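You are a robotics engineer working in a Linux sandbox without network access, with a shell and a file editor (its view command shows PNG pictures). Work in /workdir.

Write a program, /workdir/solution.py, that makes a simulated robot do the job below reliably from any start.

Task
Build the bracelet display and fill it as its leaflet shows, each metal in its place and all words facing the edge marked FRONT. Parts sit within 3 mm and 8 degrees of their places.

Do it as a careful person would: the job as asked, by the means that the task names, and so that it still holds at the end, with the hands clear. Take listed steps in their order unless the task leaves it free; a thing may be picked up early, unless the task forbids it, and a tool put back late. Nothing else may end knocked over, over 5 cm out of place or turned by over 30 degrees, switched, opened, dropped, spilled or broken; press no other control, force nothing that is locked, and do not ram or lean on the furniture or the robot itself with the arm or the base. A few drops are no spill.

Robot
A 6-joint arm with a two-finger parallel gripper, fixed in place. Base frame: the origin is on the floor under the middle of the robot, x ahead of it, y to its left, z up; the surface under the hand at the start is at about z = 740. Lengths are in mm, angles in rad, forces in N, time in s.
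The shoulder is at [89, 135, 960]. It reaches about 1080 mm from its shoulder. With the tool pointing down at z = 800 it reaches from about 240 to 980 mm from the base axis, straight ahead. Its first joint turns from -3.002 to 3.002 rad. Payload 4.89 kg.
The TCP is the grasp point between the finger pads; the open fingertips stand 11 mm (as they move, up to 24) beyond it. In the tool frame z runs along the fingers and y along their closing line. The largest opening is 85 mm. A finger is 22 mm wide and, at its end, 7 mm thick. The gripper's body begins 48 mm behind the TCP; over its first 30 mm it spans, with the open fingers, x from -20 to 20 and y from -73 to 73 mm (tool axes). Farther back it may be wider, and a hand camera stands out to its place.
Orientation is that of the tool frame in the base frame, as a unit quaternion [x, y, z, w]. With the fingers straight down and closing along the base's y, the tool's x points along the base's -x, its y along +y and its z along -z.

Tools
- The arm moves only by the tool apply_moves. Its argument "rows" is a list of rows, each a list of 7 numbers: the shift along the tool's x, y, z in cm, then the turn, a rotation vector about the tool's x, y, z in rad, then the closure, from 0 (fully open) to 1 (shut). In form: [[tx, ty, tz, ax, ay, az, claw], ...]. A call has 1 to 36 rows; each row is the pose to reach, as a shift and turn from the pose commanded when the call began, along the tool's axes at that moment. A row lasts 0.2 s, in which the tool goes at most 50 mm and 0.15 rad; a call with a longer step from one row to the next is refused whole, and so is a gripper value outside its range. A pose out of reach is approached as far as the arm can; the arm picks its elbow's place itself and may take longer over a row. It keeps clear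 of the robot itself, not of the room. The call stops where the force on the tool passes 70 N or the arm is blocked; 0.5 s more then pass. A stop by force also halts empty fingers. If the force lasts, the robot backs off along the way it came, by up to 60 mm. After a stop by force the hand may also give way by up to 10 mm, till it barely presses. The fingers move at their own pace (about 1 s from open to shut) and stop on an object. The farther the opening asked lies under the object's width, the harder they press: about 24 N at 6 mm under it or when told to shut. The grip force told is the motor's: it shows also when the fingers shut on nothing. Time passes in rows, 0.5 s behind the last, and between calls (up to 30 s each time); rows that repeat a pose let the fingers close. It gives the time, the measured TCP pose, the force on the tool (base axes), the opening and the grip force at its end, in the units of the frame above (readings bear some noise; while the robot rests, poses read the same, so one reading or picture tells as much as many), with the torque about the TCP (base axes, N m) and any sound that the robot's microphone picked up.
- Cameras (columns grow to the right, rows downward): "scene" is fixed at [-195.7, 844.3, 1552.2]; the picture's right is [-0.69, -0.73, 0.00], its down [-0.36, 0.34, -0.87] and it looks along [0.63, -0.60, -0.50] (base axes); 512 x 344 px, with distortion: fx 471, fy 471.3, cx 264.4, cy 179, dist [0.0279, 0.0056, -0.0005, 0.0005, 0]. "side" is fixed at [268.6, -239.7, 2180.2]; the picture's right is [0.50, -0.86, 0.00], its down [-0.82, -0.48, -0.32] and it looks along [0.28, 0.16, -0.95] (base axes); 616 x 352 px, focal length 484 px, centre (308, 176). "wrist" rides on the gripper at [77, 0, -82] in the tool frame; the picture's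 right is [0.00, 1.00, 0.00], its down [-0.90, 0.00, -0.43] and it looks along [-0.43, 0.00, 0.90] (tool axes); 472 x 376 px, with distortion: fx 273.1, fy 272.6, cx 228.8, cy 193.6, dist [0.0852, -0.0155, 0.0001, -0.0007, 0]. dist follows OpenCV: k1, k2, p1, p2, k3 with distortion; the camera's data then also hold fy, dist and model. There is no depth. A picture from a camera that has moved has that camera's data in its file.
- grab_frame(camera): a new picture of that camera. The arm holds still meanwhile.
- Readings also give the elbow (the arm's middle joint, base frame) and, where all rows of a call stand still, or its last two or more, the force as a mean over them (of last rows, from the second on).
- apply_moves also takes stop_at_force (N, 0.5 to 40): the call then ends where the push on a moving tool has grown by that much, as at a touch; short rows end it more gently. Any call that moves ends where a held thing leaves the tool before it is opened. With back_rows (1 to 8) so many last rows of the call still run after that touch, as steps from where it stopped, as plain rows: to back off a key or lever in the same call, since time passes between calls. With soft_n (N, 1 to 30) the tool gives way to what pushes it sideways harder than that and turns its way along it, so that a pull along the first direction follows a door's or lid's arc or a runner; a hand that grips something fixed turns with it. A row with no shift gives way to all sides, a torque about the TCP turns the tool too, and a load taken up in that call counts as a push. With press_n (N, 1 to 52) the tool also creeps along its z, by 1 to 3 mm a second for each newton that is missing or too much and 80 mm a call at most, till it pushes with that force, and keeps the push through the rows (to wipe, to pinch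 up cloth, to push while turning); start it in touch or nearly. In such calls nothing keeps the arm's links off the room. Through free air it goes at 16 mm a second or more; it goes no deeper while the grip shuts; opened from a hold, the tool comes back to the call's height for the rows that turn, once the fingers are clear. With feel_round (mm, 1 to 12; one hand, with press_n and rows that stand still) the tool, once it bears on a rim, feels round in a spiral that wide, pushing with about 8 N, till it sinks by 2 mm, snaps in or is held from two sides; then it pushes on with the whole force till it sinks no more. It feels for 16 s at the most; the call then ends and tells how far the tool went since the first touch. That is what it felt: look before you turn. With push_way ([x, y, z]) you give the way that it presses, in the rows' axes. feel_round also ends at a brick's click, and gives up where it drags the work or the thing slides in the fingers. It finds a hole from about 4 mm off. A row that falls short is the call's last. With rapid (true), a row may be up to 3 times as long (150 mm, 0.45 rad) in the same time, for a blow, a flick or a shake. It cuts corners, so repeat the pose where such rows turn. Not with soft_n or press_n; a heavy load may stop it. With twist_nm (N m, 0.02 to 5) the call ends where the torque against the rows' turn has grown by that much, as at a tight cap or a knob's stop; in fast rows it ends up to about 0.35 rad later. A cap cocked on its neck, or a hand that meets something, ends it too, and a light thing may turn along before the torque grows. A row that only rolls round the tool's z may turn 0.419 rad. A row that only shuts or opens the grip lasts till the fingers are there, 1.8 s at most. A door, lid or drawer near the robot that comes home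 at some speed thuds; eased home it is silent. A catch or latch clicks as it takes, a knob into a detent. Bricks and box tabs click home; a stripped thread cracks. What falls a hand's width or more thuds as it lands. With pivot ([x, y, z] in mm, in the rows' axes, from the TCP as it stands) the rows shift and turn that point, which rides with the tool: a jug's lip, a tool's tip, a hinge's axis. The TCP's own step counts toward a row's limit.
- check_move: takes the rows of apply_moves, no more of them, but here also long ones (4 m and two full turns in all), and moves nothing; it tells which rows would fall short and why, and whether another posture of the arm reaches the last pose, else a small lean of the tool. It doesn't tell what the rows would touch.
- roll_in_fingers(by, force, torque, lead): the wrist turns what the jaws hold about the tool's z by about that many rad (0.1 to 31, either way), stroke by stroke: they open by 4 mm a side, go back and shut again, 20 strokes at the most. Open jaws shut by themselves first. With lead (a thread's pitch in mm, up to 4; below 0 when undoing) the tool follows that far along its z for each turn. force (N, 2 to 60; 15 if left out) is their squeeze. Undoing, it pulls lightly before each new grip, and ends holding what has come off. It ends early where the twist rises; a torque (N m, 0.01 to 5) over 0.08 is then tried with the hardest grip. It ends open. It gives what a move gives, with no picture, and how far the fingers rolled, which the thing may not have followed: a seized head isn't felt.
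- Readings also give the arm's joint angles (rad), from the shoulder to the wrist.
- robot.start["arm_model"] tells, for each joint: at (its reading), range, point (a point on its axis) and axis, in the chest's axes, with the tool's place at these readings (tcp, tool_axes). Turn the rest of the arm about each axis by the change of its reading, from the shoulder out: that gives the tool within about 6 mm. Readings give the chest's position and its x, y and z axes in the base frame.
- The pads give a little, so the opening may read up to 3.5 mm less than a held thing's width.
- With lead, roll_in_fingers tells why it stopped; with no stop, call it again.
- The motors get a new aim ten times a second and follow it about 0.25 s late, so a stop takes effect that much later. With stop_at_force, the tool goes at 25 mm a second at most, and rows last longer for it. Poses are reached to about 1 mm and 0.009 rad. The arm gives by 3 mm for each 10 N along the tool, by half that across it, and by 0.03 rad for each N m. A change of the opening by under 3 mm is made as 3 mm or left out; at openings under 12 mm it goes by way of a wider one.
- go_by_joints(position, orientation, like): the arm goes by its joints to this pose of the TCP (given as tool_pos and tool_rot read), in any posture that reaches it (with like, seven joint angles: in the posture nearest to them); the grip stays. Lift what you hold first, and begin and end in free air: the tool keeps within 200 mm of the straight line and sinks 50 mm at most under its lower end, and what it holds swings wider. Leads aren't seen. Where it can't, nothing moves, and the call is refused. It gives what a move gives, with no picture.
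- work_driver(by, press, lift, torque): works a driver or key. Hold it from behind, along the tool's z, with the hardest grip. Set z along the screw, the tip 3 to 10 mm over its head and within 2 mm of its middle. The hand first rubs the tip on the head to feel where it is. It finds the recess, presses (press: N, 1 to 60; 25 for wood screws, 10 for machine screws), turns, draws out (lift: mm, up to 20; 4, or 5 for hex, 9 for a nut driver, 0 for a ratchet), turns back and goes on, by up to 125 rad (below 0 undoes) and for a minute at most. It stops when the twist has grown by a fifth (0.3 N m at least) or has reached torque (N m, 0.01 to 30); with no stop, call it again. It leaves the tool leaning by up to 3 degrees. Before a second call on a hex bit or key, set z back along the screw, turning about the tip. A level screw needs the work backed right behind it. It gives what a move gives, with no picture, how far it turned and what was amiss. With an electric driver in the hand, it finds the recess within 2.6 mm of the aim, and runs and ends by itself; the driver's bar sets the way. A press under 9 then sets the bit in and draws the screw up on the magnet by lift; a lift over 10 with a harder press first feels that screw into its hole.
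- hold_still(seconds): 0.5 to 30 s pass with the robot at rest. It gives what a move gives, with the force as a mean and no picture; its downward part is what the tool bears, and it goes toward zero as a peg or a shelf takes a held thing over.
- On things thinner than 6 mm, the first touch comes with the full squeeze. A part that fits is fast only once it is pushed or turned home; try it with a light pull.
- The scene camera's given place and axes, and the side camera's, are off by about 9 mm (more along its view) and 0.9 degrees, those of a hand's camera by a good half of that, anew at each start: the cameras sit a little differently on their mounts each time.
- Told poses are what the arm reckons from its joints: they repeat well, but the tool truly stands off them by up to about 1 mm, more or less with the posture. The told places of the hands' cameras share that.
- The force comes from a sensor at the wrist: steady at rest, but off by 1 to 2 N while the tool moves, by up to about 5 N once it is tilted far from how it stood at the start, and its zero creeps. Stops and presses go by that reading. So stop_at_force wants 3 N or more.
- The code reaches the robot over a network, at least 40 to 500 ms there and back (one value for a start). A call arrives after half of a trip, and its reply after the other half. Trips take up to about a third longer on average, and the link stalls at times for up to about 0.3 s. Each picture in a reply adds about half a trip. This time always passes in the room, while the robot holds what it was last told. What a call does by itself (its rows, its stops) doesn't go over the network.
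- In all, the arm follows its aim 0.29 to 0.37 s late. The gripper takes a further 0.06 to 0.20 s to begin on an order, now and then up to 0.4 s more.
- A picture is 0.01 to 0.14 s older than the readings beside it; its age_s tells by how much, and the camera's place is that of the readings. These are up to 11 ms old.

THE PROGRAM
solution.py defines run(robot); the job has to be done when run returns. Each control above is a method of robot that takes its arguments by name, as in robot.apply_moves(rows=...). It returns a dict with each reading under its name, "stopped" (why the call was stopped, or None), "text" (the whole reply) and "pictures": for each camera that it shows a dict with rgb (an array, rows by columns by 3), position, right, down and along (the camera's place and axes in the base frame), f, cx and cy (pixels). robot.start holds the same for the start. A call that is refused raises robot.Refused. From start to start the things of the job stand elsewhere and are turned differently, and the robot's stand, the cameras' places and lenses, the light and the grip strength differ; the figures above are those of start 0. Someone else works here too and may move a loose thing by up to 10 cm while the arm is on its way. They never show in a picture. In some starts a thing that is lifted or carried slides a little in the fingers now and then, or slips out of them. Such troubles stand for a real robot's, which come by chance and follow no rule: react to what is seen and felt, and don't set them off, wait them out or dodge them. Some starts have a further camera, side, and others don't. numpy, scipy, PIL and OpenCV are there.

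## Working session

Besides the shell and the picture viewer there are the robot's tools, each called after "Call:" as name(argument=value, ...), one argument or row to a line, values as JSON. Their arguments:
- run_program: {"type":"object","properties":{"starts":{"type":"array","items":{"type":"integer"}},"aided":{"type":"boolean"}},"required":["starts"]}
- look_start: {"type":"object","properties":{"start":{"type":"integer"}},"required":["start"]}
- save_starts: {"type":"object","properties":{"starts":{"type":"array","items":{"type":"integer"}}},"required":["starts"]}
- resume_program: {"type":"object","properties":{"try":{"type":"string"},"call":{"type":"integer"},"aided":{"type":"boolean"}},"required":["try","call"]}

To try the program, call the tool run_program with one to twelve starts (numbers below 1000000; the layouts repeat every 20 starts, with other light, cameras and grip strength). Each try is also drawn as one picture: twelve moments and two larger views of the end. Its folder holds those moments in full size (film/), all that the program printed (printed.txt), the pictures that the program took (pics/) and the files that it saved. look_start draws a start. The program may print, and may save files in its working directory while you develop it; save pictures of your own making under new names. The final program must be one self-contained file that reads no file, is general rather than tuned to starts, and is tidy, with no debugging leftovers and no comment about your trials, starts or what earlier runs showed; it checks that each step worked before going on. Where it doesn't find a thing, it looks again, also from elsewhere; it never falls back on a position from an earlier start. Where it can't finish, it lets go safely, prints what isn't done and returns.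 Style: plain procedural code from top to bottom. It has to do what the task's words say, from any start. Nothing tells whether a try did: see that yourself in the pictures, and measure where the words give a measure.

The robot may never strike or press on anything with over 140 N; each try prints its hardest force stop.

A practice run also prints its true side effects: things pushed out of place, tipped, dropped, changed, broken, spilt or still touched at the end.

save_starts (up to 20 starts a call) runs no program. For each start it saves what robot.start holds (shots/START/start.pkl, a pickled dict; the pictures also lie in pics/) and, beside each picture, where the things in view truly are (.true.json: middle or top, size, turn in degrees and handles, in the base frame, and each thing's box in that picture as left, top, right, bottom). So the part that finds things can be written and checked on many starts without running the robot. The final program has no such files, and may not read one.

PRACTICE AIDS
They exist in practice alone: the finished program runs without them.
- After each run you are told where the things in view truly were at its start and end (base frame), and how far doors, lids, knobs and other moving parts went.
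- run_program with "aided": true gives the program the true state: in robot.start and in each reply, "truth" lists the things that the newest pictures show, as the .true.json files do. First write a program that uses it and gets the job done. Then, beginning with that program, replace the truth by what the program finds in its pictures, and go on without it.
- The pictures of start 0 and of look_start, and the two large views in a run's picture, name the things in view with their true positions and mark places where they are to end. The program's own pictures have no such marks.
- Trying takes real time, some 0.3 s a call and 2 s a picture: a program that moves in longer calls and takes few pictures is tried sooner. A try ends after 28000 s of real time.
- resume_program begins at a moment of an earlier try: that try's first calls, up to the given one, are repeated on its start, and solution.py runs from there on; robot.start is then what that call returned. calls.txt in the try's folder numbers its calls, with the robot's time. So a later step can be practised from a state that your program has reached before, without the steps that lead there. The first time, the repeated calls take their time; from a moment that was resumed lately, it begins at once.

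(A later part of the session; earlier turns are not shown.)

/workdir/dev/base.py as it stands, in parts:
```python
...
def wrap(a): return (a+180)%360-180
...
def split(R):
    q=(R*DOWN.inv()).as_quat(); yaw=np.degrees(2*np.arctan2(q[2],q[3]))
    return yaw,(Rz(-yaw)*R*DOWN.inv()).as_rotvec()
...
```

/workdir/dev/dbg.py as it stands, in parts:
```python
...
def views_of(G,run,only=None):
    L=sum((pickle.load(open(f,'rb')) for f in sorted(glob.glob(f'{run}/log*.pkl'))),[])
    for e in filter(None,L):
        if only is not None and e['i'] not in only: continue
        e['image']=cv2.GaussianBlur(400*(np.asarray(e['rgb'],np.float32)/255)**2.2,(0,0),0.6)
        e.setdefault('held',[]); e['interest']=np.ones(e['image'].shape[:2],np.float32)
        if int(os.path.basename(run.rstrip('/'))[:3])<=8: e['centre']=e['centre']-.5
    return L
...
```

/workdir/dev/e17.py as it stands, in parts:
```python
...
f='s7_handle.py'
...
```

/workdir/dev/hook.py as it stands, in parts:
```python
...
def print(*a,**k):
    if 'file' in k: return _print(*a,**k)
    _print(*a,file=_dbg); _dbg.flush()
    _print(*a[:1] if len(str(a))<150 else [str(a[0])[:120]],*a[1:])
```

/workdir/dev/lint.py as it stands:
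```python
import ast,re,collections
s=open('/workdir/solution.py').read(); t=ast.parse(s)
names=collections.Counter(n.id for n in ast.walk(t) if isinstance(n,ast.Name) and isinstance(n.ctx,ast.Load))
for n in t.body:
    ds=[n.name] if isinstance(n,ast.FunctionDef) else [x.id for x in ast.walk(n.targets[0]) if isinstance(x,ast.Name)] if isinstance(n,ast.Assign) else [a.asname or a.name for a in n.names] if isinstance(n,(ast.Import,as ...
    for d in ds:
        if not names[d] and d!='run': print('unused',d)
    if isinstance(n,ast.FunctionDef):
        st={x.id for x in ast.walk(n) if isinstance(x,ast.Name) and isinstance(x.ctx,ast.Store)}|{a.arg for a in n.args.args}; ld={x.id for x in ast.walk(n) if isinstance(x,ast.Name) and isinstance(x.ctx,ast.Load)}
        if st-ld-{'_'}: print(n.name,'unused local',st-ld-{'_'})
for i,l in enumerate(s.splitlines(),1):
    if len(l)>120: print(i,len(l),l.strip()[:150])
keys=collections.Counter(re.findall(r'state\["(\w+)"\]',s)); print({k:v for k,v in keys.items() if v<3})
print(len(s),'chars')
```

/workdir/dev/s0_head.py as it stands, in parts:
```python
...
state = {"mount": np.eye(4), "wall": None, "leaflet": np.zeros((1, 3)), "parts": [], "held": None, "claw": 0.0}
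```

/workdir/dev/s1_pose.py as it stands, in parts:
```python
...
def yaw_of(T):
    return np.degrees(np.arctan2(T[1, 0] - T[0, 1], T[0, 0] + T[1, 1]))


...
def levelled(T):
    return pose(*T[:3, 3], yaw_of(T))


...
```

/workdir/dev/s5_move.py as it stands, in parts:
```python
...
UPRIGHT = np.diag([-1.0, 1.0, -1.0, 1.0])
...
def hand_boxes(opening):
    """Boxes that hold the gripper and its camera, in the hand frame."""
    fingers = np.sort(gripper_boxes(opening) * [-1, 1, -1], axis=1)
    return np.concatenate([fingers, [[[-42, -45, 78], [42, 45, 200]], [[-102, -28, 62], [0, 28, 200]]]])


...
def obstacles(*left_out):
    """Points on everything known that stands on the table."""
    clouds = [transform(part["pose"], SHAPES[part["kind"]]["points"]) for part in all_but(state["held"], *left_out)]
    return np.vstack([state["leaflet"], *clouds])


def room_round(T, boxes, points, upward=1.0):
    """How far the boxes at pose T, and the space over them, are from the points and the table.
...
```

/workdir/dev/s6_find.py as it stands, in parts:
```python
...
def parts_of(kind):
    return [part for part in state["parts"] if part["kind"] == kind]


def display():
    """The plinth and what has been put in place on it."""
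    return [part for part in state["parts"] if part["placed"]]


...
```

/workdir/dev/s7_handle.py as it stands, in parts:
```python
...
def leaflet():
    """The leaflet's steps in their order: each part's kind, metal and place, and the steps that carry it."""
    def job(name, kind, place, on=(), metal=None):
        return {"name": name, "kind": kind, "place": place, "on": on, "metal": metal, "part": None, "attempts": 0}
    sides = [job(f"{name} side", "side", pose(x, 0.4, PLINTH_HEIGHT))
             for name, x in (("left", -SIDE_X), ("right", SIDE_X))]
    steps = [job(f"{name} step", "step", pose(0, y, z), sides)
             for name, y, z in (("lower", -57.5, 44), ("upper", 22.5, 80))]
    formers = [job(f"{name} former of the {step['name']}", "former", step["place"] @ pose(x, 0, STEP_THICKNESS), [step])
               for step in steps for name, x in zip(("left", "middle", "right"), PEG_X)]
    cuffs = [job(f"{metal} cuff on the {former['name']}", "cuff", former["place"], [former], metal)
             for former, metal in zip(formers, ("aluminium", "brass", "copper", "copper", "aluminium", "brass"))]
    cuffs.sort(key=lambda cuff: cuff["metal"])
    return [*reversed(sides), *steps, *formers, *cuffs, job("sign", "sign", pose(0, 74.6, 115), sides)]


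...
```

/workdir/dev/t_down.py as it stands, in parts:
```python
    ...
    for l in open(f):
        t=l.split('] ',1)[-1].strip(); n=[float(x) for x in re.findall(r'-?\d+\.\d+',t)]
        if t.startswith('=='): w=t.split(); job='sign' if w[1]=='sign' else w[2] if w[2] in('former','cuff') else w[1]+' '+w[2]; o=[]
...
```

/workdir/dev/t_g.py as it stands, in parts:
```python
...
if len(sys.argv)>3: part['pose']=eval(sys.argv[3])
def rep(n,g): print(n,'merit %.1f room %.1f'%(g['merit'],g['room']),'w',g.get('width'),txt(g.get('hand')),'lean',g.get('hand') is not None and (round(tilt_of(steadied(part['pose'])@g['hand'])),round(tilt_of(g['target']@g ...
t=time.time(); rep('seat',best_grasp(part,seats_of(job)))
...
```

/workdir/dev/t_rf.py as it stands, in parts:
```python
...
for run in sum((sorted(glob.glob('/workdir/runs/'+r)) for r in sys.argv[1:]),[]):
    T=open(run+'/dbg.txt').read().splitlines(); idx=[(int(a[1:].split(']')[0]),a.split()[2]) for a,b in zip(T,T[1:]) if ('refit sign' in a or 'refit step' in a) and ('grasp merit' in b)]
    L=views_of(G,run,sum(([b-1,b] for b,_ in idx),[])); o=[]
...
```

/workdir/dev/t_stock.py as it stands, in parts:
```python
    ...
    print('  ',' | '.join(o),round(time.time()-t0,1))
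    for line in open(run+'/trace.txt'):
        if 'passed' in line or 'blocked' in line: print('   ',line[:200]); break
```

View /workdir/pics/a.png

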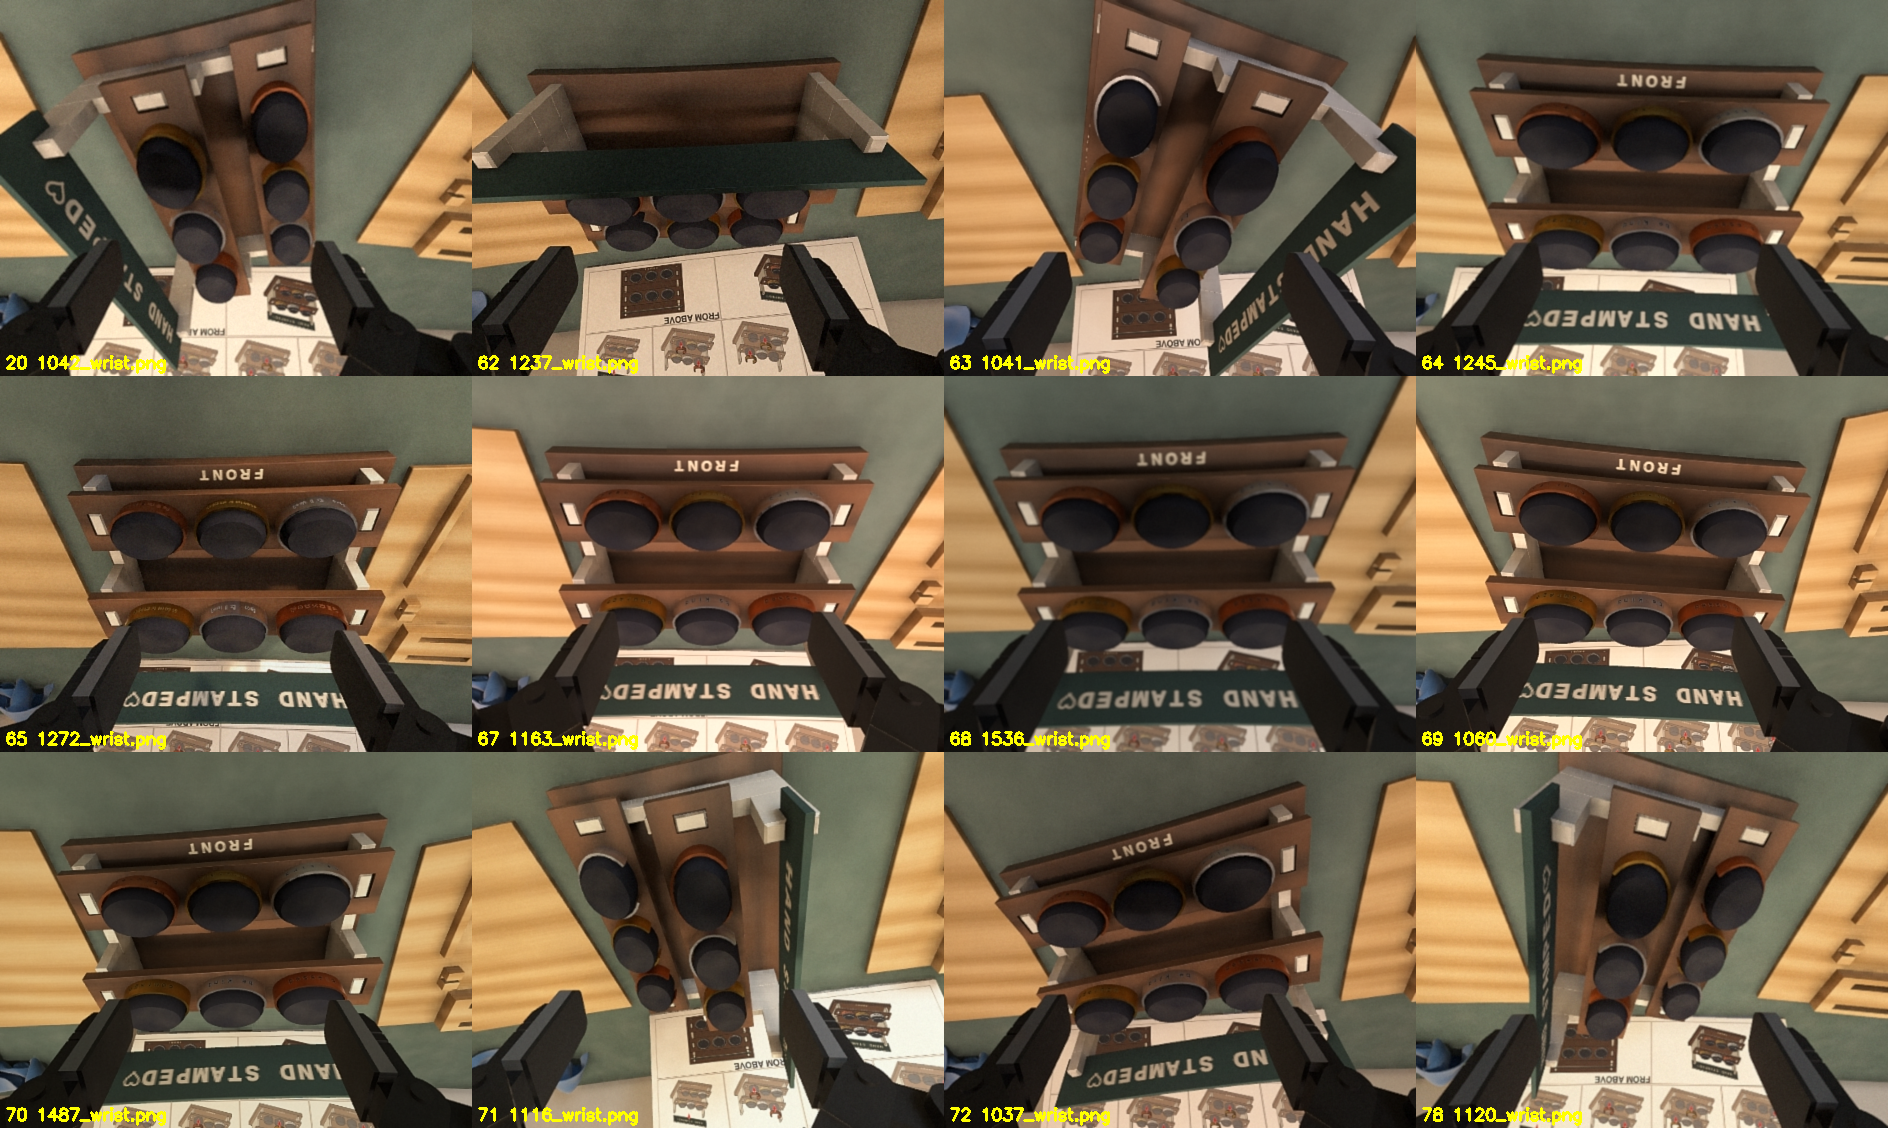

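```bash
cd /workdir/dev; export OMP_NUM_THREADS=1 OPENBLAS_NUM_THREADS=1; cat > t_et.py <<'E'
from t_hunt import *
import re,warnings; warnings.simplefilter('ignore')
ok=[]
for run in sorted(glob.glob('/workdir/runs/03[67]*')):
    job=''; ev=[]
    for l in open(run+'/dbg.txt'):
        if '==' in l: job=l
        if ' down ' in l and 'cuff' in job:
            n=[float(x) for x in re.findall(r'-?\d+\.\d+',l)]; ev.append((int(l[1:].split(']')[0]),n[-4],re.sub(r' -?\d.*','',job.split('== ')[1].strip()).replace('cuff on the ','').replace('former of the ','')))
    tr=open(run+'/trace.txt').read().splitlines(); L=views_of(G,run,[])
    for i,h,job in ev:
        if not L[i] or not L[i+1]: continue
        k=next(k for k,l in enumerate(tr) if l.endswith(f'look {i}')); l=[l for l in tr[k:k+12] if 'creep<touch_down' in l][:2][-1]
        pos,F=[np.array(eval(x)) for x in re.findall(r'\[[^\]]*\]',l)[:2]]; state.update(L[i]['state']); hand=L[i]['tool']@UPRIGHT; hand[:3,3]=pos
        C=hand@state['in_hand']; f=min(parts_of('former'),key=lambda p:np.linalg.norm((p['pose']-C)[:2,3])); P=levelled(display()[0]['pose'])
        if not f['placed'] or np.linalg.norm((f['pose']-C)[:2,3])>8: continue
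        d=P[:3,:3].T@(C-f['pose'])[:3,3]; FF=P[:3,:3].T@F; room=room_round(hand,hand_boxes(state['opening']),obstacles(f))
        if h>4: print(run[-2:],i,job[:26].ljust(26),'h %.1f'%h,'off',d[:2].round(1),'yaw %.0f'%((yaw_of(C)-yaw_of(f['pose'])+90)%180-90),'F',FF.round(0),'hand %.0f'%wrap(yaw_of(hand)-yaw_of(P)),'room %.1f'%room,'open',state['opening'])
        else: ok.append((*d[:2],*FF,room))
print(len(ok)); print(np.percentile(ok,[2,50,98],axis=0).round(1))
E
python3 t_et.py
```

```text
44 190 copper left upper step     h 9.4 off [-0.3  0.7] yaw 0 F [-1. -0.  1.] hand -50 room 8.0 open 54.9
46 303 aluminium middle upper ste h 9.9 off [-0.2 -0.1] yaw -0 F [ 0. -0. -1.] hand 51 room 8.7 open 55.3
46 314 brass middle lower step    h 10.0 off [-3.8  1.8] yaw 0 F [ 0. -1.  0.] hand -51 room 1.9 open 53.2
52 190 copper left upper step     h 9.2 off [-1.   0.6] yaw 0 F [-0. -1.  0.] hand -49 room 7.9 open 55.2
54 147 aluminium middle upper ste h 9.1 off [ 0.2 -0.1] yaw -0 F [-1. -1. -0.] hand -55 room 7.6 open 55.9
56 215 copper left upper step     h 10.8 off [-0.3 -0.4] yaw -0 F [ 1. -0.  1.] hand -53 room 6.0 open 56.4
57 157 brass middle lower step    h 10.5 off [-1.3 -0.7] yaw -0 F [-0.  1.  1.] hand -132 room 5.7 open 55.1
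57 190 copper left upper step     h 10.5 off [-0.5 -0.6] yaw -0 F [-1.  1.  1.] hand -55 room 5.1 open 55.9
57 209 copper left upper step     h 10.0 off [-0.5  0.1] yaw 0 F [-0.  2.  0.] hand -50 room 7.3 open 55.1
59 219 brass middle lower step    h 11.0 off [-0.3 -0.1] yaw 0 F [-1.  1.  2.] hand 53 room 6.9 open 56.0
59 230 brass right upper step     h 10.8 off [-0.3  0.9] yaw 0 F [-1.  1.  2.] hand -127 room 5.2 open 56.0
60 228 copper left upper step     h 9.8 off [-0.2 -0.4] yaw 0 F [-1. -0.  0.] hand -53 room 6.4 open 55.9
61 177 brass right upper step     h 10.0 off [0.2 0. ] yaw -0 F [0. 1. 1.] hand -130 room 7.1 open 55.2
66 166 brass middle lower step    h 10.2 off [ 0.2 -0.9] yaw -0 F [ 1. -0.  1.] hand -55 room 5.2 open 56.3
108
[[-0.8 -0.8 -1.1 -1.2 -0.7  1.3]
 [-0.  -0.1 -0.1  0.2  0.8  2.9]
 [ 0.9  0.8  1.3  1.5  2.   4.5]]
```

```bash
cd /workdir; md5sum solution.py; wc solution.py; cd dev; python3 lint.py; ls
```

```text
2f6adb8c80bf918e858563a828b317d0  solution.py
 1966 12492 95353 solution.py
{'claw': 2, 'tool_in_camera': 2, 'plinth_red': 2, 'front_views': 2}
95353 chars
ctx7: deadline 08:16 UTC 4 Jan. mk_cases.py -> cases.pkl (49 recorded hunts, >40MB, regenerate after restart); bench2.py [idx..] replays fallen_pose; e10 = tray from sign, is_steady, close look
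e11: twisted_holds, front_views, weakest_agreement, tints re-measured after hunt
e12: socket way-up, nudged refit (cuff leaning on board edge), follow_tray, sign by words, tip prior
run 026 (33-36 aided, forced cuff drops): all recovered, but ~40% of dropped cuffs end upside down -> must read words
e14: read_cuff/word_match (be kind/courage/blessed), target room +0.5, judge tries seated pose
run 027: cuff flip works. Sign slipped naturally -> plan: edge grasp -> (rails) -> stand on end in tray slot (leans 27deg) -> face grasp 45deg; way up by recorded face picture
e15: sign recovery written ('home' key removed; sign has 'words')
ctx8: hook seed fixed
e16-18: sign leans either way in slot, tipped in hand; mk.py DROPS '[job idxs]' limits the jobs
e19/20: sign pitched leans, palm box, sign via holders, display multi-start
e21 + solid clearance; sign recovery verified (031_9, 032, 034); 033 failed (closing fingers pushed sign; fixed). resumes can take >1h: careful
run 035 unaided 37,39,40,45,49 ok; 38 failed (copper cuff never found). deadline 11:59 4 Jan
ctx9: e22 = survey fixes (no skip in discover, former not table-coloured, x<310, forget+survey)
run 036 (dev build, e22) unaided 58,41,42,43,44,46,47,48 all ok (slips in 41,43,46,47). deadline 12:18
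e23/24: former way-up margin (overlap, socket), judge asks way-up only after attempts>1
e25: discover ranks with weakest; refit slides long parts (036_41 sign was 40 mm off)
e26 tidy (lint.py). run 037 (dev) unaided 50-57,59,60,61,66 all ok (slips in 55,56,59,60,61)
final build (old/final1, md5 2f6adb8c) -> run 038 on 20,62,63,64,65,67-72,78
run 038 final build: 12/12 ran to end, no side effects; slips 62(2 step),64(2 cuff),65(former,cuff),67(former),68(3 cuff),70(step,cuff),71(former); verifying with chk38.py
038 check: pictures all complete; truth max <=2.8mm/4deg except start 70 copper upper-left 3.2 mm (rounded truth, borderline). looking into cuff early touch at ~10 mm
base.py
bench0.pkl
bench0.py
bench1.py
bench2.py
build.sh
cal.pkl
cases.pkl
chk38.py
dbg.py
e1.py
e10.py
e11.py
e12.py
e13.py
e14.py
e15.py
e16.py
e17.py
e18.py
e19.py
e2.py
e20.py
e21.py
e22.py
e23.py
e24.py
e25.py
e26.py
e3.py
e4.py
e5.py
e6.py
e7.py
e8.py
e9.py
ed.py
ev.sh
extra.py
geo.py
hook.py
id2.py
id3.pkl
id3.py
id4.py
ident.py
lint.py
mk.py
mk_cases.py
mont.py
old
ov.py
rep.py
s0_head.py
s1_pose.py
s2_shape.py
s3_vision.py
s4_fit.py
s5_move.py
s6_find.py
s7_handle.py
t_47.py
t_cal.py
t_cal2.py
t_cal3.py
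t_cal4.py
t_cuffs.py
t_d38.py
t_disp.py
t_down.py
t_e12.py
t_e15.py
t_e16.py
t_e16b.py
t_env.py
t_et.py
t_face.py
t_fall.py
t_fb.py
t_find.py
t_fing.py
t_fw.py
t_g.py
t_h2.py
t_h3.py
t_hold.py
t_hunt.py
t_lay.py
t_leaf.py
t_leaf2.py
t_map.py
t_metal.py
t_mos.py
t_peg.py
t_pl.py
t_plinth.py
t_rank.py
t_rf.py
t_rng.py
t_s41.py
t_sh.py
t_shade.py
t_show.py
t_sign.py
t_sock.py
t_stock.py
t_sv.py
t_tray.py
t_tw.py
t_up.py
t_v.py
t_w2.py
t_wall.py
t_way.py
t_wm.py
t_words.py
t_words2.py
t_words3.py
t_words4.py
tune.py
up.pkl
wordmean.pkl
words.pkl
x_exp1.py
x_surv.py
x_survey.py
zoom.py
```

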